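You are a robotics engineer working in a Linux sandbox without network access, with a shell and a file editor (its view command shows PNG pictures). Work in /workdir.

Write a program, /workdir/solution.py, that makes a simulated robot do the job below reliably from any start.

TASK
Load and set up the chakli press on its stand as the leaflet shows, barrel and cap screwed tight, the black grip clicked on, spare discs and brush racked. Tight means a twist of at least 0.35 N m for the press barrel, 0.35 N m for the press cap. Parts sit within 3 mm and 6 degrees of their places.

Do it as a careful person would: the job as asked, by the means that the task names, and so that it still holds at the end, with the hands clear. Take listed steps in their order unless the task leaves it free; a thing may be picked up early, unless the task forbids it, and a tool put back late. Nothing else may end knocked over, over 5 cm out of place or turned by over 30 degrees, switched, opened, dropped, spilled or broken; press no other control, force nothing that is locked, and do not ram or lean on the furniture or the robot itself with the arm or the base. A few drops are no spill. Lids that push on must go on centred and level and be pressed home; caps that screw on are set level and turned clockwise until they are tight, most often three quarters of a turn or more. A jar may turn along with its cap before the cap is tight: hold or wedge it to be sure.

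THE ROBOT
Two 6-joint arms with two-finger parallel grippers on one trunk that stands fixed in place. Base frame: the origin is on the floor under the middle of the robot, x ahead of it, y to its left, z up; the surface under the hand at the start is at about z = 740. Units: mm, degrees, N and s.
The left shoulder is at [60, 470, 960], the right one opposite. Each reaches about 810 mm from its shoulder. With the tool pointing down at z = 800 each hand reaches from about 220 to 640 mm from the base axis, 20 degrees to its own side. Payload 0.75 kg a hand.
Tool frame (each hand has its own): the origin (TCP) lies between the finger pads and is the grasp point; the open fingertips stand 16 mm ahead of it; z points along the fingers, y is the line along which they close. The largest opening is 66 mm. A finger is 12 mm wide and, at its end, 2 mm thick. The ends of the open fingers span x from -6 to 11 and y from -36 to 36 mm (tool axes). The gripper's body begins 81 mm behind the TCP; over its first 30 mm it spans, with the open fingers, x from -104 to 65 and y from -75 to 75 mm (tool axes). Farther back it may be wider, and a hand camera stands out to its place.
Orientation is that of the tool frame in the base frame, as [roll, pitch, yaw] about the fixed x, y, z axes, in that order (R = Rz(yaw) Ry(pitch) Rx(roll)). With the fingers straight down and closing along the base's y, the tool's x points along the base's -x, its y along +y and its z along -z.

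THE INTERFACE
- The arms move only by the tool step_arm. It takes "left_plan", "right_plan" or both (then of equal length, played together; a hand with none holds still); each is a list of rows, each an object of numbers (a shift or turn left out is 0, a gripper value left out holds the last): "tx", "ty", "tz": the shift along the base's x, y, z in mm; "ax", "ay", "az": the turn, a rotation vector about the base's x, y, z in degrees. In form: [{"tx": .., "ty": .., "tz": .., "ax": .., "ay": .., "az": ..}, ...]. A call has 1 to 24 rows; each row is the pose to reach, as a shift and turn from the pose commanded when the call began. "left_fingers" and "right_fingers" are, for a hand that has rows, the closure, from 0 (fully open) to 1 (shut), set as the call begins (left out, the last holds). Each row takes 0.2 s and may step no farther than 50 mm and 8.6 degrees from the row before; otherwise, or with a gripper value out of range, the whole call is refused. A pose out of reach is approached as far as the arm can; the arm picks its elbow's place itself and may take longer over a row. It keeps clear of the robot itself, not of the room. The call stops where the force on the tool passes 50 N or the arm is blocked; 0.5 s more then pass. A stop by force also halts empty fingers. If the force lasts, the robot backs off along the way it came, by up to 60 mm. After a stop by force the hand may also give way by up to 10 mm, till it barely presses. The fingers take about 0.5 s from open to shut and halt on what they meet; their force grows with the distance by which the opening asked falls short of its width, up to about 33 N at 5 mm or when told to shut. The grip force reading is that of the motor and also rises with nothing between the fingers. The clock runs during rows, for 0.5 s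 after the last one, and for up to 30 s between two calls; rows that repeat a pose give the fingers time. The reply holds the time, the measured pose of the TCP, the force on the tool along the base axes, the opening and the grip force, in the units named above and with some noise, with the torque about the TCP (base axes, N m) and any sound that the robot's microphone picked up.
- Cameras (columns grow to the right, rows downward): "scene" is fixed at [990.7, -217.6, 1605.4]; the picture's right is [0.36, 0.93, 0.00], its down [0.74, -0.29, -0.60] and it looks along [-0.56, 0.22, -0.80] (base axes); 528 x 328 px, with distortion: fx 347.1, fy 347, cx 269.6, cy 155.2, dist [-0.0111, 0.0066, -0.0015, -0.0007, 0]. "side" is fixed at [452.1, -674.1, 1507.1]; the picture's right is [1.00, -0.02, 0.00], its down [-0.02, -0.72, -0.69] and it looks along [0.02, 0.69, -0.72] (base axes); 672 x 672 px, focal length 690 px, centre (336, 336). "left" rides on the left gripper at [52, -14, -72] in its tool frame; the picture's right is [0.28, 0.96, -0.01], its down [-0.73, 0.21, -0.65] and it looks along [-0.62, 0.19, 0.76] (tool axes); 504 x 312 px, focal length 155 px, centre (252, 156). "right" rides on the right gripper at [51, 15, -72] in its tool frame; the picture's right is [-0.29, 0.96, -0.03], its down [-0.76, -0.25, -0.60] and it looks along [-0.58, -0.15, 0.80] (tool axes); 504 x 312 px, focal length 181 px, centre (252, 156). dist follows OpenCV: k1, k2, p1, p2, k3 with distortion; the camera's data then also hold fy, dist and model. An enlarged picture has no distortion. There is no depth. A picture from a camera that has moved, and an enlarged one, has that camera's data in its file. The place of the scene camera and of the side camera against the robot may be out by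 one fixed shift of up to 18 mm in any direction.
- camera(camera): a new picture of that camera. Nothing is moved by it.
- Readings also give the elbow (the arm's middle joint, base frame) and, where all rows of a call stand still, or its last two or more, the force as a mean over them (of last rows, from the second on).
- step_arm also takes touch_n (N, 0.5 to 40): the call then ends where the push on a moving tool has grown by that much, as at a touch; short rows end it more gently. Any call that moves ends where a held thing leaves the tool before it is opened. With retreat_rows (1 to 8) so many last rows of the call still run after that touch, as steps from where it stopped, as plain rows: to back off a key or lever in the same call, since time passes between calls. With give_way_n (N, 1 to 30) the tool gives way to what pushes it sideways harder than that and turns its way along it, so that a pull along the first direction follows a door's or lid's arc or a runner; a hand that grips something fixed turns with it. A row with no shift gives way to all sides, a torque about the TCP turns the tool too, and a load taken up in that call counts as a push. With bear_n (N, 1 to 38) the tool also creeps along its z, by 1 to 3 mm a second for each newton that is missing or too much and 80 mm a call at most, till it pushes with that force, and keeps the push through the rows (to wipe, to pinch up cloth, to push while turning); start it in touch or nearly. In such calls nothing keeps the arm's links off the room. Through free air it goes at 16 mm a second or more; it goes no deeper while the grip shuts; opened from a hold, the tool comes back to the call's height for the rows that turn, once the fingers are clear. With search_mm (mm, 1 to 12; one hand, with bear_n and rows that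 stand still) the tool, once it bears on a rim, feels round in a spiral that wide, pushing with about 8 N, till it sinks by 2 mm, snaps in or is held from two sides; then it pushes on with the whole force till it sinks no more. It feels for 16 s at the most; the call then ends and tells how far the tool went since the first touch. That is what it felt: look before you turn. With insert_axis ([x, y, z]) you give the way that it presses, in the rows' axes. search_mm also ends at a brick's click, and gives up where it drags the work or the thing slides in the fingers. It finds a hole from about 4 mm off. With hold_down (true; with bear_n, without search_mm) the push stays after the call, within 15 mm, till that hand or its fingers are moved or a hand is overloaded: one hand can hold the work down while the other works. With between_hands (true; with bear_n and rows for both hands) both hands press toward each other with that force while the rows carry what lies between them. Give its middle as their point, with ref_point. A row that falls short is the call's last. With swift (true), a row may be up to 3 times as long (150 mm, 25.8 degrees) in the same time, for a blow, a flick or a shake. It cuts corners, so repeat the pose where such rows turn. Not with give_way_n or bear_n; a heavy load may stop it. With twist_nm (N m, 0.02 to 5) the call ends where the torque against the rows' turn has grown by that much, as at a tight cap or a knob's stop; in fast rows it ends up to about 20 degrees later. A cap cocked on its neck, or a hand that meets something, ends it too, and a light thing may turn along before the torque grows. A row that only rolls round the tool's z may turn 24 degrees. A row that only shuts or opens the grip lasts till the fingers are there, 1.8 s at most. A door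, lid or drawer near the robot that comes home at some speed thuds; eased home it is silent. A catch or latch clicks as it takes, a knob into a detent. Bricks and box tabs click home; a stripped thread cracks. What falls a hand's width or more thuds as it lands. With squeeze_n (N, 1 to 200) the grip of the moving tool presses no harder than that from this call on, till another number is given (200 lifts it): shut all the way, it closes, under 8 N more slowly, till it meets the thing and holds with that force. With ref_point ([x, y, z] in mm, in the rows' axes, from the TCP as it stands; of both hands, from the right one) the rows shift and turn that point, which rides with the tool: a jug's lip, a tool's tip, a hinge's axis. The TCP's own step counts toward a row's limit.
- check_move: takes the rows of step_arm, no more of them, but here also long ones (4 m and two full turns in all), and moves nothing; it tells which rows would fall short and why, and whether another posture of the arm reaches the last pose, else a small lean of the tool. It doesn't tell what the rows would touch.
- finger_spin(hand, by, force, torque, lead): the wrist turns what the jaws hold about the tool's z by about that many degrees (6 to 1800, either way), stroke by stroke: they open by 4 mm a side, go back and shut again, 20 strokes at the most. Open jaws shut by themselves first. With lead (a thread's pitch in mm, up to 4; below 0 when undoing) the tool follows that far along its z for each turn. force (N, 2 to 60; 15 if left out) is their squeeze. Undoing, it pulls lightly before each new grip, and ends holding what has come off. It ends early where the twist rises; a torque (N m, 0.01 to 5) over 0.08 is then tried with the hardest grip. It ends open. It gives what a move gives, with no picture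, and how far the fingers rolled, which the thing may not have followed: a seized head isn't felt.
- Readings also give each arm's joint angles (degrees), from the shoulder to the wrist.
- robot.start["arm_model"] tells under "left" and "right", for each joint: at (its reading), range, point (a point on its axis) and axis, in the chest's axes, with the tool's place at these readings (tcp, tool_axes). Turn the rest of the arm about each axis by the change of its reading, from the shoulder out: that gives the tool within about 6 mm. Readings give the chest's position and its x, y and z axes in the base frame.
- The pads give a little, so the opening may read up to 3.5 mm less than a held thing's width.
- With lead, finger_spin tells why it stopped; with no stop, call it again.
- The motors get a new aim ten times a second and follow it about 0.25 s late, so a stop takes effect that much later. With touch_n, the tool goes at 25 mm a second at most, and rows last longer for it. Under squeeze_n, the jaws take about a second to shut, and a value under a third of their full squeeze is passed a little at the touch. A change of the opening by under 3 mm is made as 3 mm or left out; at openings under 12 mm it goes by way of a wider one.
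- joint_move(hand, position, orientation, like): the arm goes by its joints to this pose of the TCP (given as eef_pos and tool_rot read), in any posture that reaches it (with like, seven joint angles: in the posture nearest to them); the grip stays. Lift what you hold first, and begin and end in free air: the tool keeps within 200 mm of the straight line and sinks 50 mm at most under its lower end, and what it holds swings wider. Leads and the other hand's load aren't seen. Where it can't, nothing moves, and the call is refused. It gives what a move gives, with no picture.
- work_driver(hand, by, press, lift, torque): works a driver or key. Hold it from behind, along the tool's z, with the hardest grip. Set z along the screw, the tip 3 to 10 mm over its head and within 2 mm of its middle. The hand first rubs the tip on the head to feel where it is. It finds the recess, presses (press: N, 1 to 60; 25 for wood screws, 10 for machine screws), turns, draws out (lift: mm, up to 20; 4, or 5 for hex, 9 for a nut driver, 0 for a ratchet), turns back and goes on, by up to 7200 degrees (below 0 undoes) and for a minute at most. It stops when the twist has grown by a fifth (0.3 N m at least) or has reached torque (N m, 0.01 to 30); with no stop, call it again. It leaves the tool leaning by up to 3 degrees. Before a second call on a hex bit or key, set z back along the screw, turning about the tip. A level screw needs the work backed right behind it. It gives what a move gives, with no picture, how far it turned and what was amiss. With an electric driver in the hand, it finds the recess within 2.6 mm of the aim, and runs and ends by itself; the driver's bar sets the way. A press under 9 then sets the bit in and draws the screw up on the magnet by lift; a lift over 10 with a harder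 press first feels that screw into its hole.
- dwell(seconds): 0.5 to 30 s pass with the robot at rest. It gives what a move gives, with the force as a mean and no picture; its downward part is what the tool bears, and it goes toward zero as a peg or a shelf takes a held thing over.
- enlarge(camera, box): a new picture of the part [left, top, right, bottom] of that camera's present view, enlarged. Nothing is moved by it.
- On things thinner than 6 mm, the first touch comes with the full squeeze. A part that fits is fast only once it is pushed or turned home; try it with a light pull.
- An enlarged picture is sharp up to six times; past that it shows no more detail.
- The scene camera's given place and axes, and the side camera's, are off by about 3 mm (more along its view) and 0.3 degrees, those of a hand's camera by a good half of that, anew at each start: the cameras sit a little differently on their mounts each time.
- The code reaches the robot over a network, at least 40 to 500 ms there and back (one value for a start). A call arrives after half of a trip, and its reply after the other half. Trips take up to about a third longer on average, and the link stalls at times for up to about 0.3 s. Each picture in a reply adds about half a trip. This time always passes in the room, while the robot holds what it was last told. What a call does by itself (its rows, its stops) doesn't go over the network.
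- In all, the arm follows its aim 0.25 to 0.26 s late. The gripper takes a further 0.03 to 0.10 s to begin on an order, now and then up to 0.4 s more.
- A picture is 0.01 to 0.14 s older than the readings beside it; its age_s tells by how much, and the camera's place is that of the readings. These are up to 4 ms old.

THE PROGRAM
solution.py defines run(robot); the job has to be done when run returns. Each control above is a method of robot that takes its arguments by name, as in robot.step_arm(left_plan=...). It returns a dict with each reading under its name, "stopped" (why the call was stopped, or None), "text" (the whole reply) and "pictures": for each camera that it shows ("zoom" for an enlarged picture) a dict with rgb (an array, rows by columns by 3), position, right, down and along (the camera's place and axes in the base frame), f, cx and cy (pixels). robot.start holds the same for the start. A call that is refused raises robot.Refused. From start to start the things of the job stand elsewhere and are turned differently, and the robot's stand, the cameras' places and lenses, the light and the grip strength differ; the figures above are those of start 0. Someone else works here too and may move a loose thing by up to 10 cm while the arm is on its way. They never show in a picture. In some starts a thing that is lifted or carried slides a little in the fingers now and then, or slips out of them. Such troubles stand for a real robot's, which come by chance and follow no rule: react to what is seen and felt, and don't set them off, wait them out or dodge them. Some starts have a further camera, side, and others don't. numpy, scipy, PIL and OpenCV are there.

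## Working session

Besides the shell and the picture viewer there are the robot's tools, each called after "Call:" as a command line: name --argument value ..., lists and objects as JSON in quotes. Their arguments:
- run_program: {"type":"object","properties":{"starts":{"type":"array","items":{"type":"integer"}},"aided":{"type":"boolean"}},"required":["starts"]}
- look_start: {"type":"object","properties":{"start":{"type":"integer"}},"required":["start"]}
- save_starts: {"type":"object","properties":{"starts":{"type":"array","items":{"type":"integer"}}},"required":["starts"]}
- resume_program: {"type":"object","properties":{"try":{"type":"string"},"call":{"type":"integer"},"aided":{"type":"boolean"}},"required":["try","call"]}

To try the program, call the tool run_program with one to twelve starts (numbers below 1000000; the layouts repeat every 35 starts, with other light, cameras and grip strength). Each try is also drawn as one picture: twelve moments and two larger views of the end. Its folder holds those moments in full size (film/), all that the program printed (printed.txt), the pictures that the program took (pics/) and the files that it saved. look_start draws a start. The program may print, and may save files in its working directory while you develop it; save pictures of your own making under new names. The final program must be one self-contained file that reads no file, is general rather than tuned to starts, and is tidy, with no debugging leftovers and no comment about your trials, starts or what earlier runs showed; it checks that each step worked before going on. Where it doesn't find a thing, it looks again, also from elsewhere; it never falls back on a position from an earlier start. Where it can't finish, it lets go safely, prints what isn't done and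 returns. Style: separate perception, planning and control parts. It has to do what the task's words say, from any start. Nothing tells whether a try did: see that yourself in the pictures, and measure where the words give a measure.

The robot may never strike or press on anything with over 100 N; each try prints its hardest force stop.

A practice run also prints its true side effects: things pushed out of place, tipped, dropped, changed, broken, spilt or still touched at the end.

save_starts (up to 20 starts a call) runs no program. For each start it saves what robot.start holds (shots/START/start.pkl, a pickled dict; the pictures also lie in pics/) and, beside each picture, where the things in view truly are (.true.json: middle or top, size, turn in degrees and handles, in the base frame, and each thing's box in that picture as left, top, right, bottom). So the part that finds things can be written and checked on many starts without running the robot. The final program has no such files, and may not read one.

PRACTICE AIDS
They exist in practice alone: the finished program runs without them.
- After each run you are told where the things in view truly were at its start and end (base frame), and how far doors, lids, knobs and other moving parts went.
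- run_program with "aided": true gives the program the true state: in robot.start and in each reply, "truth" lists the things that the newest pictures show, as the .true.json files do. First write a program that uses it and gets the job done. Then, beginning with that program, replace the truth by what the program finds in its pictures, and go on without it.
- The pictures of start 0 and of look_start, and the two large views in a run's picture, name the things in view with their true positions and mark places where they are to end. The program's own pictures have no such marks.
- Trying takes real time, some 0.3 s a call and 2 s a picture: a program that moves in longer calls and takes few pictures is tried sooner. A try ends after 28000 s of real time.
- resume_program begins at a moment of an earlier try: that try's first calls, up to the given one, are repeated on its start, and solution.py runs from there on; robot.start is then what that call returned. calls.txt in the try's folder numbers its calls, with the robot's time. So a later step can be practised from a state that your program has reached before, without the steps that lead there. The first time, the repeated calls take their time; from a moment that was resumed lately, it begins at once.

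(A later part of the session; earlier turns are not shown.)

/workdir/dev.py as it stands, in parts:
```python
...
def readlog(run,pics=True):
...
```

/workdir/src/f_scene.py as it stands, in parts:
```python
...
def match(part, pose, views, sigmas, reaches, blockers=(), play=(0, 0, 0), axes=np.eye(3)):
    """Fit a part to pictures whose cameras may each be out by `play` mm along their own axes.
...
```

Call:
run_program --starts '[175,176,177,179,180,181,182,183,184,185,186,187]' --aided true

```text
start 175: the program ran to its end; ended at 1614 s after 831 calls; force stops 0; side effects: none; picture: runs/049_start175/film.png
truly, at the start (base frame, mm): press stand middle [443.0, -49.0, 763.0], turned 11.0 degrees; steel press disc middle [485.0, -364.0, 775.0], turned 92.0 degrees; steel press disc middle [515.0, -362.0, 775.0], turned 92.0 degrees; steel press disc middle [545.0, -361.0, 775.0], turned 92.0 degrees; steel press disc middle [576.0, -360.0, 775.0], turned 92.0 degrees; steel press disc middle [606.0, -359.0, 775.0], turned 92.0 degrees; steel press disc middle [636.0, -357.0, 775.0], turned 92.0 degrees; six sided press ring middle [536.0, 157.0, 760.0], turned 96.0 degrees; brass star disc middle [442.0, -271.0, 762.0], turned 55.0 degrees; dough roll middle [409.0, 297.0, 781.0], turned 97.0 degrees; press plunger middle [484.0, 222.0, 796.0], turned 31.0 degrees; steel wing grip middle [357.0, 193.0, 762.0], turned -91.0 degrees; blue disc brush middle [615.0, -284.0, 795.0], turned 88.0 degrees; press barrel middle [620.0, 378.0, 767.0], turned 29.0 degrees; press cap middle [480.0, 110.0, 765.0], turned 47.0 degrees; black palm grip middle [547.0, -250.0, 766.0], turned 60.0 degrees
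truly, at the end (base frame, mm): press stand middle [408.0, -38.0, 763.0], turned 8.0 degrees; steel press disc middle [332.0, -3.0, 775.0], turned 98.0 degrees; steel press disc middle [360.0, 3.0, 775.0], turned 97.0 degrees; steel press disc middle [388.0, 5.0, 775.0], turned 98.0 degrees; steel press disc middle [416.0, 11.0, 775.0], turned 98.0 degrees; steel press disc middle [444.0, 15.0, 775.0], turned 98.0 degrees; steel press disc middle [472.0, 19.0, 775.0], turned 98.0 degrees; six sided press ring middle [412.0, -68.0, 768.0], turned 6.0 degrees; brass star disc middle [413.0, -70.0, 766.0], turned 83.0 degrees; dough roll middle [414.0, -70.0, 797.0], turned -88.0 degrees; press plunger middle [412.0, -69.0, 870.0], turned 56.0 degrees; steel wing grip middle [412.0, -69.0, 841.0], turned -170.0 degrees; blue disc brush middle [495.0, -79.0, 809.0], turned 145.0 degrees; press barrel middle [412.0, -68.0, 812.0], turned 107.0 degrees; press cap middle [412.0, -68.0, 858.0], turned 113.0 degrees; black palm grip middle [412.0, -69.0, 914.0], turned 98.0 degrees

start 176: the program ran to its end; ended at 1628 s after 823 calls; force stops 0; side effects: none; picture: runs/049_start176/film.png
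truly, at the start (base frame, mm): press stand middle [453.0, -44.0, 768.0], turned 162.0 degrees; steel press disc middle [354.0, -343.0, 780.0], turned 87.0 degrees; steel press disc middle [385.0, -345.0, 780.0], turned 87.0 degrees; steel press disc middle [416.0, -346.0, 780.0], turned 87.0 degrees; steel press disc middle [447.0, -348.0, 780.0], turned 87.0 degrees; steel press disc middle [479.0, -350.0, 780.0], turned 87.0 degrees; steel press disc middle [510.0, -352.0, 780.0], turned 87.0 degrees; six sided press ring middle [510.0, 106.0, 762.0], turned 100.0 degrees; brass star disc middle [324.0, -244.0, 768.0], turned 89.0 degrees; dough roll middle [460.0, 347.0, 787.0], turned 76.0 degrees; press plunger middle [492.0, 221.0, 803.0], turned -145.0 degrees; steel wing grip middle [355.0, 243.0, 768.0], turned -77.0 degrees; blue disc brush middle [500.0, -255.0, 801.0], turned -51.0 degrees; press barrel middle [569.0, 297.0, 785.0], turned 152.0 degrees; press cap middle [453.0, 152.0, 772.0], turned 167.0 degrees; black palm grip middle [398.0, -222.0, 771.0], turned -18.0 degrees
truly, at the end (base frame, mm): press stand middle [385.0, -74.0, 768.0], turned 169.0 degrees; steel press disc middle [447.0, -135.0, 780.0], turned 79.0 degrees; steel press disc middle [419.0, -128.0, 780.0], turned 79.0 degrees; steel press disc middle [390.0, -124.0, 780.0], turned 79.0 degrees; steel press disc middle [362.0, -119.0, 780.0], turned 79.0 degrees; steel press disc middle [333.0, -111.0, 780.0], turned 79.0 degrees; steel press disc middle [305.0, -107.0, 780.0], turned 79.0 degrees; six sided press ring middle [391.0, -43.0, 774.0], turned 48.0 degrees; brass star disc middle [391.0, -44.0, 772.0], turned 96.0 degrees; dough roll middle [391.0, -44.0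, 803.0], turned -16.0 degrees; press plunger middle [392.0, -44.0, 879.0], turned -146.0 degrees; steel wing grip middle [391.0, -43.0, 849.0], turned 171.0 degrees; blue disc brush middle [314.0, -5.0, 816.0], turned -112.0 degrees; press barrel middle [391.0, -43.0, 819.0], turned 135.0 degrees; press cap middle [391.0, -43.0, 866.0], turned 159.0 degrees; black palm grip middle [392.0, -44.0, 924.0], turned 28.0 degrees

start 177: the program ran to its end; ended at 1775 s after 929 calls; force stops 0; side effects: none; picture: runs/049_start177/film.png
truly, at the start (base frame, mm): press stand middle [503.0, 11.0, 772.0], turned -75.0 degrees; steel press disc middle [439.0, -303.0, 783.0], turned 97.0 degrees; steel press disc middle [469.0, -300.0, 783.0], turned 97.0 degrees; steel press disc middle [498.0, -296.0, 783.0], turned 97.0 degrees; steel press disc middle [527.0, -293.0, 783.0], turned 97.0 degrees; steel press disc middle [557.0, -289.0, 783.0], turned 97.0 degrees; steel press disc middle [586.0, -286.0, 783.0], turned 97.0 degrees; six sided press ring middle [534.0, 209.0, 771.0], turned 1.0 degrees; brass star disc middle [390.0, -221.0, 771.0], turned 82.0 degrees; dough roll middle [452.0, 305.0, 791.0], turned -38.0 degrees; press plunger middle [425.0, 487.0, 761.0], turned 55.0 degrees; steel wing grip middle [335.0, 267.0, 773.0], turned -95.0 degrees; blue disc brush middle [543.0, -181.0, 803.0], turned 61.0 degrees; press barrel middle [552.0, 359.0, 788.0], turned 67.0 degrees; press cap middle [420.0, 217.0, 776.0], turned 43.0 degrees; black palm grip middle [347.0, -54.0, 763.0], turned -108.0 degrees
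truly, at the end (base frame, mm): press stand middle [364.0, -26.0, 772.0], turned -79.0 degrees; steel press disc middle [397.0, 51.0, 783.0], turned -169.0 degrees; steel press disc middle [400.0, 24.0, 783.0], turned -169.0 degrees; steel press disc middle [405.0, -3.0, 783.0], turned -169.0 degrees; steel press disc middle [411.0, -30.0, 783.0], turned -169.0 degrees; steel press disc middle [418.0, -57.0, 783.0], turned -169.0 degrees; steel press disc middle [421.0, -85.0, 783.0], turned -169.0 degrees; six sided press ring middle [335.0, -31.0, 777.0], turned 39.0 degrees; brass star disc middle [335.0, -31.0, 775.0], turned 99.0 degrees; dough roll middle [336.0, -32.0, 805.0], turned -117.0 degrees; press plunger middle [336.0, -32.0, 877.0], turned 62.0 degrees; steel wing grip middle [335.0, -31.0, 848.0], turned 101.0 degrees; blue disc brush middle [330.0, -113.0, 817.0], turned 82.0 degrees; press barrel middle [335.0, -31.0, 820.0], turned -89.0 degrees; press cap middle [335.0, -31.0, 865.0], turned 176.0 degrees; black palm grip middle [336.0, -32.0, 920.0], turned -96.0 degrees

start 179: the program ran to its end; ended at 1731 s after 848 calls; force stops 0; side effects: none; picture: runs/049_start179/film.png
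truly, at the start (base frame, mm): press stand middle [505.0, -22.0, 772.0], turned 87.0 degrees; steel press disc middle [422.0, -311.0, 783.0], turned 87.0 degrees; steel press disc middle [451.0, -312.0, 783.0], turned 87.0 degrees; steel press disc middle [480.0, -313.0, 783.0], turned 87.0 degrees; steel press disc middle [508.0, -315.0, 783.0], turned 87.0 degrees; steel press disc middle [537.0, -316.0, 783.0], turned 87.0 degrees; steel press disc middle [566.0, -317.0, 783.0], turned 87.0 degrees; six sided press ring middle [521.0, 173.0, 770.0], turned 18.0 degrees; brass star disc middle [385.0, -220.0, 771.0], turned -110.0 degrees; dough roll middle [586.0, 341.0, 789.0], turned -60.0 degrees; press plunger middle [595.0, 267.0, 803.0], turned 28.0 degrees; steel wing grip middle [341.0, 281.0, 772.0], turned -77.0 degrees; blue disc brush middle [551.0, -249.0, 802.0], turned -115.0 degrees; press barrel middle [523.0, 360.0, 786.0], turned 83.0 degrees; press cap middle [442.0, 208.0, 775.0], turned -128.0 degrees; black palm grip middle [457.0, -215.0, 774.0], turned -139.0 degrees
truly, at the end (base frame, mm): press stand middle [349.0, -38.0, 772.0], turned 77.0 degrees; steel press disc middle [290.0, -93.0, 783.0], turned 167.0 degrees; steel press disc middle [297.0, -67.0, 783.0], turned 167.0 degrees; steel press disc middle [302.0, -41.0, 783.0], turned 167.0 degrees; steel press disc middle [308.0, -15.0, 783.0], turned 167.0 degrees; steel press disc middle [315.0, 12.0, 783.0], turned 167.0 degrees; steel press disc middle [321.0, 38.0, 783.0], turned 167.0 degrees; six sided press ring middle [377.0, -45.0, 777.0], turned 77.0 degrees; brass star disc middle [378.0, -44.0, 775.0], turned -113.0 degrees; dough roll middle [378.0, -43.0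, 804.0], turned -140.0 degrees; press plunger middle [378.0, -45.0, 874.0], turned -15.0 degrees; steel wing grip middle [378.0, -45.0, 846.0], turned 77.0 degrees; blue disc brush middle [415.0, 25.0, 816.0], turned -138.0 degrees; press barrel middle [377.0, -45.0, 818.0], turned 97.0 degrees; press cap middle [377.0, -45.0, 862.0], turned -159.0 degrees; black palm grip middle [378.0, -45.0, 916.0], turned -130.0 degrees

start 180: the program ran to its end; ended at 1507 s after 852 calls; force stops 0; side effects: none; picture: runs/049_start180/film.png
truly, at the start (base frame, mm): press stand middle [441.0, 119.0, 769.0], turned -5.0 degrees; steel press disc middle [429.0, -222.0, 781.0], turned 98.0 degrees; steel press disc middle [459.0, -218.0, 781.0], turned 98.0 degrees; steel press disc middle [489.0, -214.0, 781.0], turned 98.0 degrees; steel press disc middle [519.0, -210.0, 781.0], turned 98.0 degrees; steel press disc middle [549.0, -206.0, 781.0], turned 98.0 degrees; steel press disc middle [579.0, -202.0, 781.0], turned 98.0 degrees; six sided press ring middle [535.0, 309.0, 767.0], turned -149.0 degrees; brass star disc middle [378.0, -132.0, 768.0], turned -75.0 degrees; dough roll middle [306.0, 470.0, 787.0], turned -58.0 degrees; press plunger middle [553.0, 421.0, 802.0], turned -126.0 degrees; steel wing grip middle [336.0, 375.0, 768.0], turned -89.0 degrees; blue disc brush middle [537.0, -125.0, 801.0], turned -136.0 degrees; press barrel middle [512.0, 481.0, 784.0], turned 169.0 degrees; press cap middle [445.0, 264.0, 772.0], turned 156.0 degrees; black palm grip middle [456.0, -94.0, 772.0], turned -76.0 degrees
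truly, at the end (base frame, mm): press stand middle [388.0, 71.0, 769.0], turned -11.0 degrees; steel press disc middle [329.0, 131.0, 781.0], turned 79.0 degrees; steel press disc middle [356.0, 125.0, 781.0], turned 79.0 degrees; steel press disc middle [384.0, 118.0, 781.0], turned 79.0 degrees; steel press disc middle [411.0, 112.0, 781.0], turned 79.0 degrees; steel press disc middle [439.0, 107.0, 781.0], turned 78.0 degrees; steel press disc middle [467.0, 101.0, 781.0], turned 79.0 degrees; six sided press ring middle [383.0, 41.0, 774.0], turned 108.0 degrees; brass star disc middle [382.0, 40.0, 772.0], turned -27.0 degrees; dough roll middle [382.0, 42.0, 803.0], turned -59.0 degrees; press plunger middle [383.0, 42.0, 876.0], turned -178.0 degrees; steel wing grip middle [382.0, 41.0, 847.0], turned 169.0 degrees; blue disc brush middle [457.0, 3.0, 815.0], turned -107.0 degrees; press barrel middle [383.0, 41.0, 818.0], turned 146.0 degrees; press cap middle [383.0, 41.0, 864.0], turned -179.0 degrees; black palm grip middle [383.0, 42.0, 920.0], turned -42.0 degrees

start 181: the program ran to its end; ended at 1708 s after 837 calls; force stops 0; side effects: none; picture: runs/049_start181/film.png
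truly, at the start (base frame, mm): press stand middle [453.0, -16.0, 770.0], turned 174.0 degrees; steel press disc middle [429.0, -342.0, 781.0], turned 91.0 degrees; steel press disc middle [459.0, -342.0, 781.0], turned 91.0 degrees; steel press disc middle [490.0, -341.0, 781.0], turned 91.0 degrees; steel press disc middle [520.0, -341.0, 781.0], turned 91.0 degrees; steel press disc middle [550.0, -341.0, 781.0], turned 91.0 degrees; steel press disc middle [580.0, -340.0, 781.0], turned 91.0 degrees; six sided press ring middle [521.0, 162.0, 767.0], turned 144.0 degrees; brass star disc middle [385.0, -252.0, 769.0], turned 84.0 degrees; dough roll middle [335.0, 321.0, 787.0], turned -151.0 degrees; press plunger middle [464.0, 294.0, 803.0], turned -46.0 degrees; steel wing grip middle [352.0, 227.0, 769.0], turned -81.0 degrees; blue disc brush middle [564.0, -247.0, 802.0], turned 120.0 degrees; press barrel middle [592.0, 293.0, 781.0], turned -41.0 degrees; press cap middle [437.0, 157.0, 772.0], turned -143.0 degrees; black palm grip middle [459.0, -225.0, 772.0], turned -83.0 degrees
truly, at the end (base frame, mm): press stand middle [396.0, -84.0, 770.0], turned -180.0 degrees; steel press disc middle [467.0, -131.0, 782.0], turned 90.0 degrees; steel press disc middle [438.0, -131.0, 782.0], turned 90.0 degrees; steel press disc middle [410.0, -131.0, 782.0], turned 90.0 degrees; steel press disc middle [382.0, -131.0, 782.0], turned 90.0 degrees; steel press disc middle [354.0, -129.0, 781.0], turned 90.0 degrees; steel press disc middle [325.0, -131.0, 782.0], turned 90.0 degrees; six sided press ring middle [396.0, -53.0, 775.0], turned 119.0 degrees; brass star disc middle [396.0, -54.0, 773.0], turned 94.0 degrees; dough roll middle [395.0,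 -53.0, 804.0], turned -102.0 degrees; press plunger middle [396.0, -54.0, 877.0], turned -136.0 degrees; steel wing grip middle [395.0, -53.0, 848.0], turned -179.0 degrees; blue disc brush middle [315.0, -31.0, 816.0], turned 71.0 degrees; press barrel middle [396.0, -53.0, 819.0], turned 93.0 degrees; press cap middle [396.0, -53.0, 865.0], turned -76.0 degrees; black palm grip middle [396.0, -54.0, 921.0], turned -41.0 degrees

start 182: the program ran to its end; ended at 1709 s after 854 calls; force stops 0; side effects: none; picture: runs/049_start182/film.png
truly, at the start (base frame, mm): press stand middle [449.0, -83.0, 769.0], turned -69.0 degrees; steel press disc middle [415.0, -423.0, 779.0], turned 98.0 degrees; steel press disc middle [443.0, -419.0, 779.0], turned 98.0 degrees; steel press disc middle [472.0, -416.0, 779.0], turned 98.0 degrees; steel press disc middle [500.0, -412.0, 779.0], turned 98.0 degrees; steel press disc middle [529.0, -408.0, 779.0], turned 98.0 degrees; steel press disc middle [557.0, -404.0, 779.0], turned 98.0 degrees; six sided press ring middle [536.0, 89.0, 767.0], turned -61.0 degrees; brass star disc middle [368.0, -339.0, 768.0], turned -84.0 degrees; dough roll middle [327.0, 289.0, 787.0], turned 171.0 degrees; press plunger middle [471.0, 289.0, 801.0], turned -85.0 degrees; steel wing grip middle [344.0, 199.0, 770.0], turned 71.0 degrees; blue disc brush middle [531.0, -296.0, 799.0], turned -143.0 degrees; press barrel middle [475.0, 232.0, 784.0], turned -6.0 degrees; press cap middle [422.0, 130.0, 772.0], turned 44.0 degrees; black palm grip middle [443.0, -314.0, 771.0], turned -97.0 degrees
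truly, at the end (base frame, mm): press stand middle [396.0, -52.0, 769.0], turned -74.0 degrees; steel press disc middle [421.0, 25.0, 780.0], turned -164.0 degrees; steel press disc middle [428.0, -1.0, 779.0], turned -164.0 degrees; steel press disc middle [434.0, -27.0, 779.0], turned -164.0 degrees; steel press disc middle [441.0, -53.0, 780.0], turned -164.0 degrees; steel press disc middle [449.0, -79.0, 780.0], turned -164.0 degrees; steel press disc middle [458.0, -104.0, 780.0], turned 16.0 degrees; six sided press ring middle [369.0, -61.0, 773.0], turned -76.0 degrees; brass star disc middle [370.0, -60.0, 772.0], turned -56.0 degrees; dough roll middle [369.0, -61.0, 800.0], turned -64.0 degrees; press plunger middle [368.0, -61.0, 870.0], turned -82.0 degrees; steel wing grip middle [368.0, -61.0, 843.0], turned 105.0 degrees; blue disc brush middle [370.0, -139.0, 812.0], turned -99.0 degrees; press barrel middle [369.0, -61.0, 815.0], turned 28.0 degrees; press cap middle [369.0, -61.0, 859.0], turned 5.0 degrees; black palm grip middle [368.0, -61.0, 912.0], turned -63.0 degrees

start 183: the program ran to its end; ended at 1551 s after 904 calls; force stops 0; side effects: none; picture: runs/049_start183/film.png
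truly, at the start (base frame, mm): press stand middle [430.0, -9.0, 760.0], turned 97.0 degrees; steel press disc middle [486.0, -306.0, 772.0], turned 97.0 degrees; steel press disc middle [517.0, -303.0, 772.0], turned 97.0 degrees; steel press disc middle [547.0, -299.0, 772.0], turned 97.0 degrees; steel press disc middle [578.0, -295.0, 772.0], turned 97.0 degrees; steel press disc middle [609.0, -292.0, 772.0], turned 97.0 degrees; steel press disc middle [640.0, -288.0, 772.0], turned 97.0 degrees; six sided press ring middle [545.0, 167.0, 757.0], turned 145.0 degrees; brass star disc middle [437.0, -213.0, 759.0], turned 95.0 degrees; dough roll middle [359.0, 338.0, 778.0], turned -106.0 degrees; press plunger middle [427.0, 146.0, 793.0], turned -111.0 degrees; steel wing grip middle [377.0, 237.0, 758.0], turned 85.0 degrees; blue disc brush middle [588.0, -191.0, 793.0], turned 14.0 degrees; press barrel middle [512.0, 281.0, 775.0], turned -171.0 degrees; press cap middle [467.0, 196.0, 762.0], turned -59.0 degrees; black palm grip middle [493.0, -196.0, 763.0], turned -41.0 degrees
truly, at the end (base frame, mm): press stand middle [392.0, -35.0, 760.0], turned 98.0 degrees; steel press disc middle [356.0, -114.0, 772.0], turned 9.0 degrees; steel press disc middle [351.0, -85.0, 772.0], turned 9.0 degrees; steel press disc middle [346.0, -57.0, 772.0], turned -172.0 degrees; steel press disc middle [341.0, -27.0, 772.0], turned -172.0 degrees; steel press disc middle [338.0, 1.0, 772.0], turned -172.0 degrees; steel press disc middle [333.0, 30.0, 772.0], turned -171.0 degrees; six sided press ring middle [423.0, -31.0, 765.0], turned 96.0 degrees; brass star disc middle [423.0, -31.0, 764.0], turned 132.0 degrees; dough roll middle [422.0, -29.0,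 795.0], turned -59.0 degrees; press plunger middle [423.0, -31.0, 871.0], turned -165.0 degrees; steel wing grip middle [422.0, -31.0, 841.0], turned -82.0 degrees; blue disc brush middle [433.0, 54.0, 808.0], turned -7.0 degrees; press barrel middle [423.0, -31.0, 810.0], turned 40.0 degrees; press cap middle [423.0, -31.0, 858.0], turned -71.0 degrees; black palm grip middle [423.0, -31.0, 916.0], turned -42.0 degrees

start 184: the program ran to its end; ended at 1507 s after 867 calls; force stops 0; side effects: none; picture: runs/049_start184/film.png
truly, at the start (base frame, mm): press stand middle [503.0, 5.0, 760.0], turned -88.0 degrees; steel press disc middle [436.0, -322.0, 771.0], turned 83.0 degrees; steel press disc middle [492.0, -323.0, 771.0], turned 102.0 degrees; steel press disc middle [522.0, -316.0, 771.0], turned 102.0 degrees; steel press disc middle [552.0, -310.0, 771.0], turned 102.0 degrees; steel press disc middle [582.0, -303.0, 771.0], turned 102.0 degrees; steel press disc middle [612.0, -297.0, 771.0], turned 102.0 degrees; six sided press ring middle [544.0, 168.0, 757.0], turned 167.0 degrees; brass star disc middle [403.0, -247.0, 759.0], turned -74.0 degrees; dough roll middle [433.0, 315.0, 777.0], turned -120.0 degrees; press plunger middle [599.0, 276.0, 793.0], turned 39.0 degrees; steel wing grip middle [339.0, 230.0, 758.0], turned -102.0 degrees; blue disc brush middle [584.0, -225.0, 792.0], turned -136.0 degrees; press barrel middle [602.0, 356.0, 770.0], turned -22.0 degrees; press cap middle [471.0, 178.0, 762.0], turned 63.0 degrees; black palm grip middle [487.0, -214.0, 762.0], turned -66.0 degrees
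truly, at the end (base frame, mm): press stand middle [389.0, -36.0, 760.0], turned -90.0 degrees; steel press disc middle [435.0, 35.0, 771.0], turned 179.0 degrees; steel press disc middle [434.0, 6.0, 771.0], turned 180.0 degrees; steel press disc middle [436.0, -22.0, 772.0], turned 180.0 degrees; steel press disc middle [434.0, -51.0, 771.0], turned 180.0 degrees; steel press disc middle [434.0, -79.0, 771.0], turned 180.0 degrees; steel press disc middle [435.0, -107.0, 772.0], turned 180.0 degrees; six sided press ring middle [358.0, -36.0, 765.0], turned -152.0 degrees; brass star disc middle [359.0, -36.0, 763.0], turned -26.0 degrees; dough roll middle [358.0, -38.0, 794.0], turned 148.0 degrees; press plunger middle [358.0, -36.0, 869.0], turned -3.0 degrees; steel wing grip middle [359.0, -36.0, 838.0], turned 90.0 degrees; blue disc brush middle [335.0, -117.0, 806.0], turned -96.0 degrees; press barrel middle [358.0, -36.0, 809.0], turned 123.0 degrees; press cap middle [358.0, -36.0, 856.0], turned 82.0 degrees; black palm grip middle [358.0, -37.0, 913.0], turned -47.0 degrees

start 185: the program ran to its end; ended at 1594 s after 920 calls; force stops 0; side effects: none; picture: runs/049_start185/film.png
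truly, at the start (base frame, mm): press stand middle [455.0, 82.0, 765.0], turned -103.0 degrees; steel press disc middle [350.0, -258.0, 776.0], turned 94.0 degrees; steel press disc middle [378.0, -256.0, 776.0], turned 94.0 degrees; steel press disc middle [407.0, -254.0, 776.0], turned 94.0 degrees; steel press disc middle [436.0, -252.0, 776.0], turned 94.0 degrees; steel press disc middle [465.0, -250.0, 776.0], turned 94.0 degrees; steel press disc middle [494.0, -249.0, 776.0], turned 94.0 degrees; six sided press ring middle [496.0, 260.0, 764.0], turned -92.0 degrees; brass star disc middle [303.0, -171.0, 764.0], turned 78.0 degrees; dough roll middle [335.0, 225.0, 783.0], turned -31.0 degrees; press plunger middle [343.0, 543.0, 755.0], turned 111.0 degrees; steel wing grip middle [308.0, 340.0, 767.0], turned 92.0 degrees; blue disc brush middle [451.0, -151.0, 795.0], turned -165.0 degrees; press barrel middle [447.0, 403.0, 781.0], turned 15.0 degrees; press cap middle [381.0, 261.0, 769.0], turned 136.0 degrees; black palm grip middle [399.0, -163.0, 768.0], turned -1.0 degrees
truly, at the end (base frame, mm): press stand middle [351.0, 23.0, 765.0], turned -98.0 degrees; steel press disc middle [404.0, 82.0, 776.0], turned 173.0 degrees; steel press disc middle [401.0, 56.0, 776.0], turned 172.0 degrees; steel press disc middle [398.0, 30.0, 776.0], turned 172.0 degrees; steel press disc middle [394.0, 4.0, 776.0], turned 172.0 degrees; steel press disc middle [388.0, -23.0, 776.0], turned 172.0 degrees; steel press disc middle [387.0, -50.0, 776.0], turned 172.0 degrees; six sided press ring middle [323.0, 27.0, 770.0], turned -100.0 degrees; brass star disc middle [323.0, 27.0, 768.0], turned 20.0 degrees; dough roll middle [321.0, 28.0, 797.0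], turned -50.0 degrees; press plunger middle [323.0, 28.0, 868.0], turned 33.0 degrees; steel wing grip middle [323.0, 27.0, 840.0], turned 81.0 degrees; blue disc brush middle [290.0, -47.0, 809.0], turned -154.0 degrees; press barrel middle [323.0, 27.0, 812.0], turned 123.0 degrees; press cap middle [323.0, 27.0, 856.0], turned 167.0 degrees; black palm grip middle [323.0, 28.0, 910.0], turned 51.0 degrees

start 186: the program ran to its end; ended at 1520 s after 848 calls; force stops 0; side effects: none; picture: runs/049_start186/film.png
truly, at the start (base frame, mm): press stand middle [460.0, -78.0, 772.0], turned -95.0 degrees; steel press disc middle [350.0, -385.0, 783.0], turned 88.0 degrees; steel press disc middle [379.0, -385.0, 783.0], turned 88.0 degrees; steel press disc middle [408.0, -386.0, 783.0], turned 88.0 degrees; steel press disc middle [437.0, -387.0, 783.0], turned 88.0 degrees; steel press disc middle [466.0, -388.0, 783.0], turned 88.0 degrees; steel press disc middle [496.0, -389.0, 783.0], turned 88.0 degrees; six sided press ring middle [502.0, 93.0, 770.0], turned -89.0 degrees; brass star disc middle [317.0, -290.0, 771.0], turned -80.0 degrees; dough roll middle [283.0, 75.0, 790.0], turned 146.0 degrees; press plunger middle [417.0, 198.0, 804.0], turned 27.0 degrees; steel wing grip middle [338.0, 190.0, 772.0], turned -97.0 degrees; blue disc brush middle [486.0, -320.0, 803.0], turned 172.0 degrees; press barrel middle [560.0, 283.0, 787.0], turned 8.0 degrees; press cap middle [428.0, 115.0, 775.0], turned -133.0 degrees; black palm grip middle [396.0, -284.0, 775.0], turned -105.0 degrees
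truly, at the end (base frame, mm): press stand middle [412.0, -54.0, 772.0], turned -94.0 degrees; steel press disc middle [461.0, 12.0, 783.0], turned 176.0 degrees; steel press disc middle [458.0, -15.0, 783.0], turned 176.0 degrees; steel press disc middle [456.0, -42.0, 783.0], turned 176.0 degrees; steel press disc middle [455.0, -70.0, 783.0], turned 176.0 degrees; steel press disc middle [453.0, -98.0, 783.0], turned 176.0 degrees; steel press disc middle [452.0, -125.0, 783.0], turned 176.0 degrees; six sided press ring middle [383.0, -52.0, 777.0], turned -96.0 degrees; brass star disc middle [384.0, -52.0, 775.0], turned -76.0 degrees; dough roll middle [383.0, -51.0, 805.0], turned 132.0 degrees; press plunger middle [383.0, -53.0, 876.0], turned -34.0 degrees; steel wing grip middle [382.0, -51.0, 847.0], turned 85.0 degrees; blue disc brush middle [357.0, -128.0, 817.0], turned -141.0 degrees; press barrel middle [383.0, -52.0, 819.0], turned 160.0 degrees; press cap middle [383.0, -52.0, 864.0], turned -53.0 degrees; black palm grip middle [383.0, -53.0, 918.0], turned -117.0 degrees

start 187: the program ran to its end; ended at 1667 s after 814 calls; force stops 0; side effects: none; picture: runs/049_start187/film.png
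truly, at the start (base frame, mm): press stand middle [391.0, -2.0, 764.0], turned -15.0 degrees; steel press disc middle [375.0, -305.0, 775.0], turned 98.0 degrees; steel press disc middle [404.0, -301.0, 775.0], turned 98.0 degrees; steel press disc middle [432.0, -298.0, 775.0], turned 98.0 degrees; steel press disc middle [461.0, -294.0, 775.0], turned 98.0 degrees; steel press disc middle [490.0, -290.0, 775.0], turned 98.0 degrees; steel press disc middle [518.0, -286.0, 775.0], turned 98.0 degrees; six sided press ring middle [515.0, 289.0, 763.0], turned -69.0 degrees; brass star disc middle [331.0, -221.0, 764.0], turned -70.0 degrees; dough roll middle [576.0, 410.0, 770.0], turned -17.0 degrees; press plunger middle [393.0, 421.0, 797.0], turned 74.0 degrees; steel wing grip middle [327.0, 306.0, 765.0], turned 85.0 degrees; blue disc brush middle [473.0, -211.0, 795.0], turned 55.0 degrees; press barrel middle [489.0, 388.0, 780.0], turned -49.0 degrees; press cap middle [454.0, 230.0, 768.0], turned -150.0 degrees; black palm grip middle [408.0, -184.0, 767.0], turned 133.0 degrees
truly, at the end (base frame, mm): press stand middle [351.0, -7.0, 764.0], turned -23.0 degrees; steel press disc middle [307.0, 61.0, 776.0], turned 66.0 degrees; steel press disc middle [332.0, 51.0, 775.0], turned 67.0 degrees; steel press disc middle [356.0, 40.0, 776.0], turned 67.0 degrees; steel press disc middle [381.0, 28.0, 775.0], turned 67.0 degrees; steel press disc middle [406.0, 19.0, 776.0], turned 67.0 degrees; steel press disc middle [431.0, 8.0, 775.0], turned 67.0 degrees; six sided press ring middle [339.0, -33.0, 769.0], turned 37.0 degrees; brass star disc middle [339.0, -33.0, 767.0], turned -64.0 degrees; dough roll middle [340.0, -33.0, 797.0], turned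 -69.0 degrees; press plunger middle [339.0, -33.0, 867.0], turned -21.0 degrees; steel wing grip middle [339.0, -33.0, 839.0], turned 159.0 degrees; blue disc brush middle [402.0, -83.0, 808.0], turned 132.0 degrees; press barrel middle [339.0, -33.0, 811.0], turned -38.0 degrees; press cap middle [339.0, -33.0, 855.0], turned 76.0 degrees; black palm grip middle [339.0, -33.0, 909.0], turned -178.0 degrees
```

```bash
cd /workdir && cat rs; ./rs 049; ls runs/049_start185; cat exp/do.py; ls exp *.py
```

```text
#!/bin/bash
# rs RUNPREFIX : pecks per step, mishaps
for d in /workdir/runs/$1*; do r=$(basename $d); echo -n "${r#*start}: "; /workdir/lg $r | awk '$2=="STEP"{if(n!="")printf "%s%d%s ",n,c,m; n=($3=="spare")?"d":substr($3,1,3); c=0; m=""; l=-9} $2=="rim"{if($1!=l+1)c++; l=$1} $2=="MISHAP"{m=m"!"} END{printf "%s%d%s\n",n,c,m}'; done
175: d1 d1 d1 d1 d1 d1 rin2 sta0 bar1 dou1 plu0 win1 cap3 bla1 bru1
176: d1 d1 d1 d1 d1 d1 rin3 sta0 bar0 bar1 dou1 plu0 win1 cap3 bla1 bru1
177: d1 d1 d1 d1 d1 d1 rin2 sta0 bar1 dou1 plu0! win1 cap3 bla1 bru1
179: d1 d1 d1 d1 d1 d1 rin2 sta0 bar1 dou1 plu0 win1 cap3 bla1 bru0 bru1
180: d1 d1 d1 d1 d1 d1 rin2 sta0 bar1 dou1 plu0 win1 cap3 bla1 bru1
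181: d1 d1 d1 d1 d1 d1 rin1 sta0 bar1 dou1 plu0 win1 cap3 bla1 bru1
182: d1 d2 d1 d1 d1 d1 rin1 sta0 bar1 dou1 plu0 win1 cap6 bla1 bru1
183: d1 d1 d1 d1 d1 d1 rin2 sta0 bar1 dou1 plu0 win1 cap0 cap3! bla1 bru0 bru1
184: d1 d1 d1 d1 d1 d1 rin13 sta0 bar1 dou1 plu0 win1 cap3 bla1 bru1
185: d0 d1 d0 d1 d3 d3 d1 d1 rin1 sta0 bar1 dou1 plu0 win1 cap3 bla1 bru1
186: d1 d1 d1 d1 d1 d1 rin3 sta0 bar1 dou1 plu0 win1 cap3 bla1 bru1
187: d1 d1 d1 d1 d1 d1 rin2 sta0 bar1 dou1 plu0! win1 cap3 bla1 bru1
calls.txt
film
film.png
log.pkl
log.txt
ov
pics
printed.txt
solution.py
import sys; sys.path.insert(0,'/workdir')
from dev import *
for d in sys.argv[1:]:
    if not os.path.exists(d+'/log.pkl'): continue
    S=set()
    for n,k,r in readlog(d,False):
        if n=='note': continue
        T={t['name']:t for t in r.get('truth') or []}
        if 'dough roll' in T and 'press barrel' in T:
            a,b=np.array(T['dough roll']['centre']),np.array(T['press barrel']['centre'])
            if length((a-b)[:2])<6 and -20<(a-b)[2]<-12 and T['press barrel']['tilt']<2: S.add((*a[:2],*b[:2]))
    if S:
        S=np.array(list(S)); print(f"{d[5:].replace('start','')}:{length((S[:,:2]-S[:,2:]).mean(0)):.1f}/{len(S)}",end=' ',flush=True)
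build.py
dd.py
dev.py
devhead.py
devtail.py
dn.py
e.py
ed.py
hs.py
lint.py
lt.py
mont.py
mp.py
mv.py
pk.py
pl.py
raw.py
rb.py
solution.py
ta.py
tc.py
th.py
tl.py
tm.py
tr.py
tru.py
tw.py
tx.py
ty.py
tz.py

exp:
b1.py
b1s.py
base.py
c1.py
ck.py
d1.py
dg.py
do.py
dr.py
drop.py
drs.py
dz.py
e1.py
e2.py
e3.py
e4.py
e5.py
e6.py
e7.py
e8.py
f1.py
f2.py
f3.py
f4.py
f5.py
f6.py
f7.py
g1.py
g2.py
g3.py
g4.py
g5.py
g6.py
gain.py
geo.py
h1.py
h2.py
h2b.py
h2c.py
h3.py
h4.py
h5.py
h6.py
hard
k1.py
k2.py
k3.py
layouts
map.py
mkres.py
n1.py
nd.py
p1.py
p2.py
p3.py
p4.py
q1.py
res.py
s5.py
sag.py
seestat.py
slip.py
st.py
standfits.pkl
standfits2.pkl
t1.py
```

```bash
cd /workdir && cat lt.py; python - <<'EOF'
from dev import *
for n,k,r in readlog('runs/049_start185',False):
    if n=='start':
        for t in r['truth'][:3]: print(t)
        print([t['name'] for t in r['truth']])
        break
EOF
grep -n "SITS spare" runs/049_start185/log.txt; grep -h MISHAP runs/049_*/log.txt; grep -n "SLOTS =" src/*.py
```

```text
"""lt.py RUN thing [call] : last truth of a thing, and the last calls whose pictures show it"""
import sys; from dev import *
i=-1;last=None;seen=[];end=int(sys.argv[3]) if len(sys.argv)>3 else 1e9
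for n,k,r in readlog(sys.argv[1],False):
    if n=='note': continue
    i+=1
    if i>end: break
    for t in r.get('truth') or []:
        if sys.argv[2] in t['name']:
            last=t
            if n=='enlarge': seen.append(i)
print(sys.argv[1],last['name'],last['centre'],'size',last['size'],'yaw',last['yaw'],'tilt',last['tilt'],seen[-14:])
{'name': 'press stand', 'centre': [455.0, 82.0, 765.0], 'size': [193.0, 144.0, 44.0], 'yaw': -103.0, 'tilt': 0, 'foot_top_z': [743.0, 787.0]}
{'name': 'steel press disc', 'centre': [350.0, -258.0, 776.0], 'size': [43.0, 43.0, 2.0], 'yaw': 94.0, 'tilt': 90, 'foot_top_z': [752.0, 800.0]}
{'name': 'steel press disc', 'centre': [378.0, -256.0, 776.0], 'size': [43.0, 43.0, 2.0], 'yaw': 94.0, 'tilt': 90, 'foot_top_z': [752.0, 800.0]}
['press stand', 'steel press disc', 'steel press disc', 'steel press disc', 'steel press disc', 'steel press disc', 'steel press disc', 'six sided press ring', 'brass star disc', 'dough roll', 'press plunger', 'steel wing grip', 'blue disc brush', 'press barrel', 'press cap', 'black palm grip']
90:[231 408s cpu36] SITS spare disc [-69.46  45.98   8.3 ] [ 0.09  0.63 -0.67] 0.07
91:[231 408s cpu36] SITS spare disc [-69.46  45.98   8.3 ] [ 0.09  0.63 -0.67] 0.07
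114:[275 489s cpu37] SITS spare disc [-40.71  46.34   8.56] [ 0.31 -0.13 -0.43] 0.19
115:[275 489s cpu37] SITS spare disc [-40.71  46.34   8.56] [ 0.31 -0.13 -0.43] 0.19
137:[311 549s cpu38] SITS spare disc [-13.3   46.65   8.68] [ 0.69  0.4  -0.31] 0.0
138:[311 549s cpu38] SITS spare disc [-13.3   46.65   8.68] [ 0.69  0.4  -0.31] 0.0
161:[348 609s cpu39] SITS spare disc [14.76 46.52  8.55] [ 0.55  0.36 -0.44] 0.07
162:[348 609s cpu39] SITS spare disc [14.76 46.52  8.55] [ 0.55  0.36 -0.44] 0.07
177:[372 651s cpu39] SITS spare disc [42.66 44.64  8.58] [-1.23  0.68 -0.41] 0.28
178:[372 651s cpu39] SITS spare disc [42.66 44.64  8.58] [-1.23  0.68 -0.41] 0.28
194:[396 692s cpu40] SITS spare disc [70.86 46.77  8.83] [ 0.78  0.23 -0.16] 0.1
195:[396 692s cpu40] SITS spare disc [70.86 46.77  8.83] [ 0.78  0.23 -0.16] 0.1
[654 1224s cpu48] MISHAP the plunger does not sit in its place
[752 1304s cpu45] MISHAP the cap is tight short of its seat
[564 1139s cpu39] MISHAP the plunger does not sit in its place
src/b_models.py:12:SLOTS = [np.array([28.0 * (i - 2.5), 46.0, 0.0]) for i in range(6)]
```

```bash
cd /workdir && python - <<'EOF'
import re,glob,numpy as np
from collections import defaultdict
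D=defaultdict(list)
for d in sorted(glob.glob('runs/04[3790]_*')):
    last={}
    for l in open(d+'/log.txt'):
        if m:=re.match(r'\[(\d+) .*SITS ([a-z ]+) \[(.*?)\] \[(.*?)\] (\S+)',l):
            p=np.array(m[3].split(),float); key=m[2]+(str(round(p[0]/28+2.5)) if 'spare' in m[2] else '')
            last[key]=(*p,float(m[5]),d)
    for k,v in last.items(): D[k.rstrip('012345')].append(v)
for k,v in D.items():
    a=np.array([x[:4] for x in v])
    if 'spare' in k: a[:,0]=(a[:,0]+28*3)%28-14
    print(k,len(a),'med',np.median(a,0).round(1),'sd',a.std(0).round(2),'min',a.min(0).round(1),'max',a.max(0).round(1))
a=np.array([x[1] for x in D['spare disc']])-46; print(np.sort(np.abs(a))[-20:].round(1))
EOF
./lg 049_start183 | grep -n -B22 -A22 "MISHAP" | cut -c1-170
```

```text
spare disc 282 med [-0.3 46.   8.7  0.2] sd [1.14 1.01 0.38 0.27] min [-2.2 43.9  7.6  0. ] max [ 2.2 47.9 10.4  4.2]
ring 47 med [  0.1 -30.   -6.1   0.3] sd [0.44 0.35 0.23 0.12] min [ -0.9 -30.6  -6.6   0.1] max [  1.1 -29.2  -5.5   0.7]
star disc 47 med [  0.  -30.2  -0.8   0.2] sd [0.69 0.67 0.28 0.13] min [ -1.6 -31.4  -1.2   0.1] max [  1.4 -28.6   0.4   0.6]
barrel 47 med [ -0.2 -30.    1.    0.3] sd [29.52  5.1   1.04 13.46] min [-2.047e+02 -6.530e+01  6.000e-01  1.000e-01] max [  0.6 -29.5   7.   93.6]
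dough 45 med [  0.1 -30.    1.3   0.3] sd [1.19 1.08 8.64 0.22] min [ -3.  -32.7   0.7   0. ] max [  2.5 -26.9  59.9   1. ]
plunger 45 med [  0.  -30.   59.8   0.3] sd [0.5  0.38 0.59 0.37] min [ -1.4 -30.8  58.3   0. ] max [  1.1 -29.   60.9   2.1]
wing grip 45 med [ -0.1 -30.2  71.5   1.9] sd [0.55 0.47 0.62 1.11] min [ -1.1 -31.2  70.6   0. ] max [  1.6 -28.9  73.5   4.3]
cap 45 med [  0.1 -29.9  77.7   0.4] sd [0.47 0.29 0.28 0.16] min [ -0.9 -30.7  77.    0.1] max [  1.5 -29.5  78.4   0.8]
black grip 45 med [  0.2 -29.9 133.2   0.4] sd [0.83 0.64 0.5  0.19] min [-1.200e+00 -3.110e+01  1.312e+02  1.000e-01] max [  2.6 -28.2 134.3   1. ]
brush 43 med [ 80.1 -52.    0.8   0.2] sd [0.45 0.43 0.65 0.09] min [ 79.2 -52.7  -0.4   0. ] max [ 81.8 -51.1   3.2   0.4]
[1.5 1.5 1.5 1.5 1.5 1.5 1.5 1.5 1.5 1.5 1.6 1.6 1.6 1.6 1.7 1.7 1.8 1.9
 1.9 2.1]
391-716 stroke cap right 290 289.59 5
392-721 see stand 0.84 [115] [0.0 -0.8 -0.6 0.1]
393-724 see cap 0.76 497 [0.0 0.6 -0.9] [-0.3 0.9 0.]
394-726 see cap 0.75 512 [-0.3 0.0 -0.0] [-0.3 0.6 -0.]
395-726 see cap 0.76 1010 [0.1 -0.0 -0.0] [-0.0 0.1 -0.0]
396-727 settle [-0.14 -0.5 0.7 0.0 -0.1 0.1]
397-729 closed cap gap 57.4 of 58.11 [-0.3 -0.0 -0.7 -0.0 0.0 -0.1]
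398-732 STOPPED step_arm stopped in row 20 (right hand): the torque grew by the amount asked; the commanded pose is now the measured one
399-733 twist 1.16 0.2 5.8 -0.09
400-734 twist 1.9 0.46 5.1 -0.08
401-735 twist 2.2 0.59 4.7 -0.17
402-736 twist 2.4 0.56 5.7 -0.17
403-737 twist 2.8 0.64 5.3 -0.17
404-738 twist 3.11 0.6 10.1 -0.25
405-739 twist 3.36 0.6 10.3 -0.37
406-739 stroke cap right 290 173.56 -0.35
407-743 resync False [-0.12 -0.5 -3.2 -0.3 0.1 0.5]
408-745 see stand 0.81 [88] [-0.2 0.3 0.4 0.0]
409-747 see stand 0.83 [59] [0.7 0.0 -0.7 -0.4]
410-752 see cap 0.76 1082 [-0.3 -0.0 -0.7] [0.1 -0.2 -0.0]
411-752 see wing grip 0.78 565 [-1.7 0.3 1.5] [-0.3 0.2 -1.1]
412-752 SITS cap [0.92 -29.6 78.6] [-2.0 2.5 1.7] 0.29
413:752 MISHAP the cap is tight short of its seat
414-754 see cap 0.77 487 [-0.0 -0.4 0.2] [-0.5 0.6 -0.]
415-756 see cap 0.73 490 [-0.0 0.2 -0.2] [-0.3 0.5 0.]
416-756 see cap 0.76 977 [0.0 -0.1 0.1] [-0.0 0.1 -0.0]
417-757 settle [0.56 -0.0 0.3 -0.1 0.1 -0.1]
418-759 closed cap gap 57.4 of 58.11 [-0.2 0.6 0.6 -0.1 -0.3 -0.1]
419-761 STOPPED step_arm stopped in row 3 (right hand): the torque grew by the amount asked; the commanded pose is now the measured one
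420-762 twist 0.08 0.3 11.3 -0.01
421-763 twist 0.57 0.3 9.2 0.0
422-764 twist 0.72 0.4 7.6 0.01
423-765 twist 0.92 0.5 8.0 0.01
424-766 twist 1.08 0.5 10.2 0.01
425-767 twist 1.28 0.5 8.7 0.01
426-768 twist 1.41 0.5 9.7 -0.0
427-769 twist 1.57 0.5 11.0 -0.01
428-769 stroke cap right 290 2.92 -0.44
429-774 resync False [-1.88 -0.5 -2.1 -0.0 -0.1 1.2]
430-776 see stand 0.69 [183] [-0.4 0.3 1. 0.3]
431-778 see stand 0.77 [118] [-0.2 -0.6 -0.0 0.0]
432-783 see cap 0.79 935 [0.7 0.3 -1.0] [0.1 -0.2 -0.0]
433-783 see wing grip 0.79 562 [0.5 0.0 -0.9] [-0.0 -0.0 -1.4]
434-783 SITS cap [0.85 -30.2 77.7] [-1.4 2.5 0.8] 0.28
435-783 SITS wing grip [0.39 -29.6 72.2] [-1.9 2.0 1.6] 2.62
```

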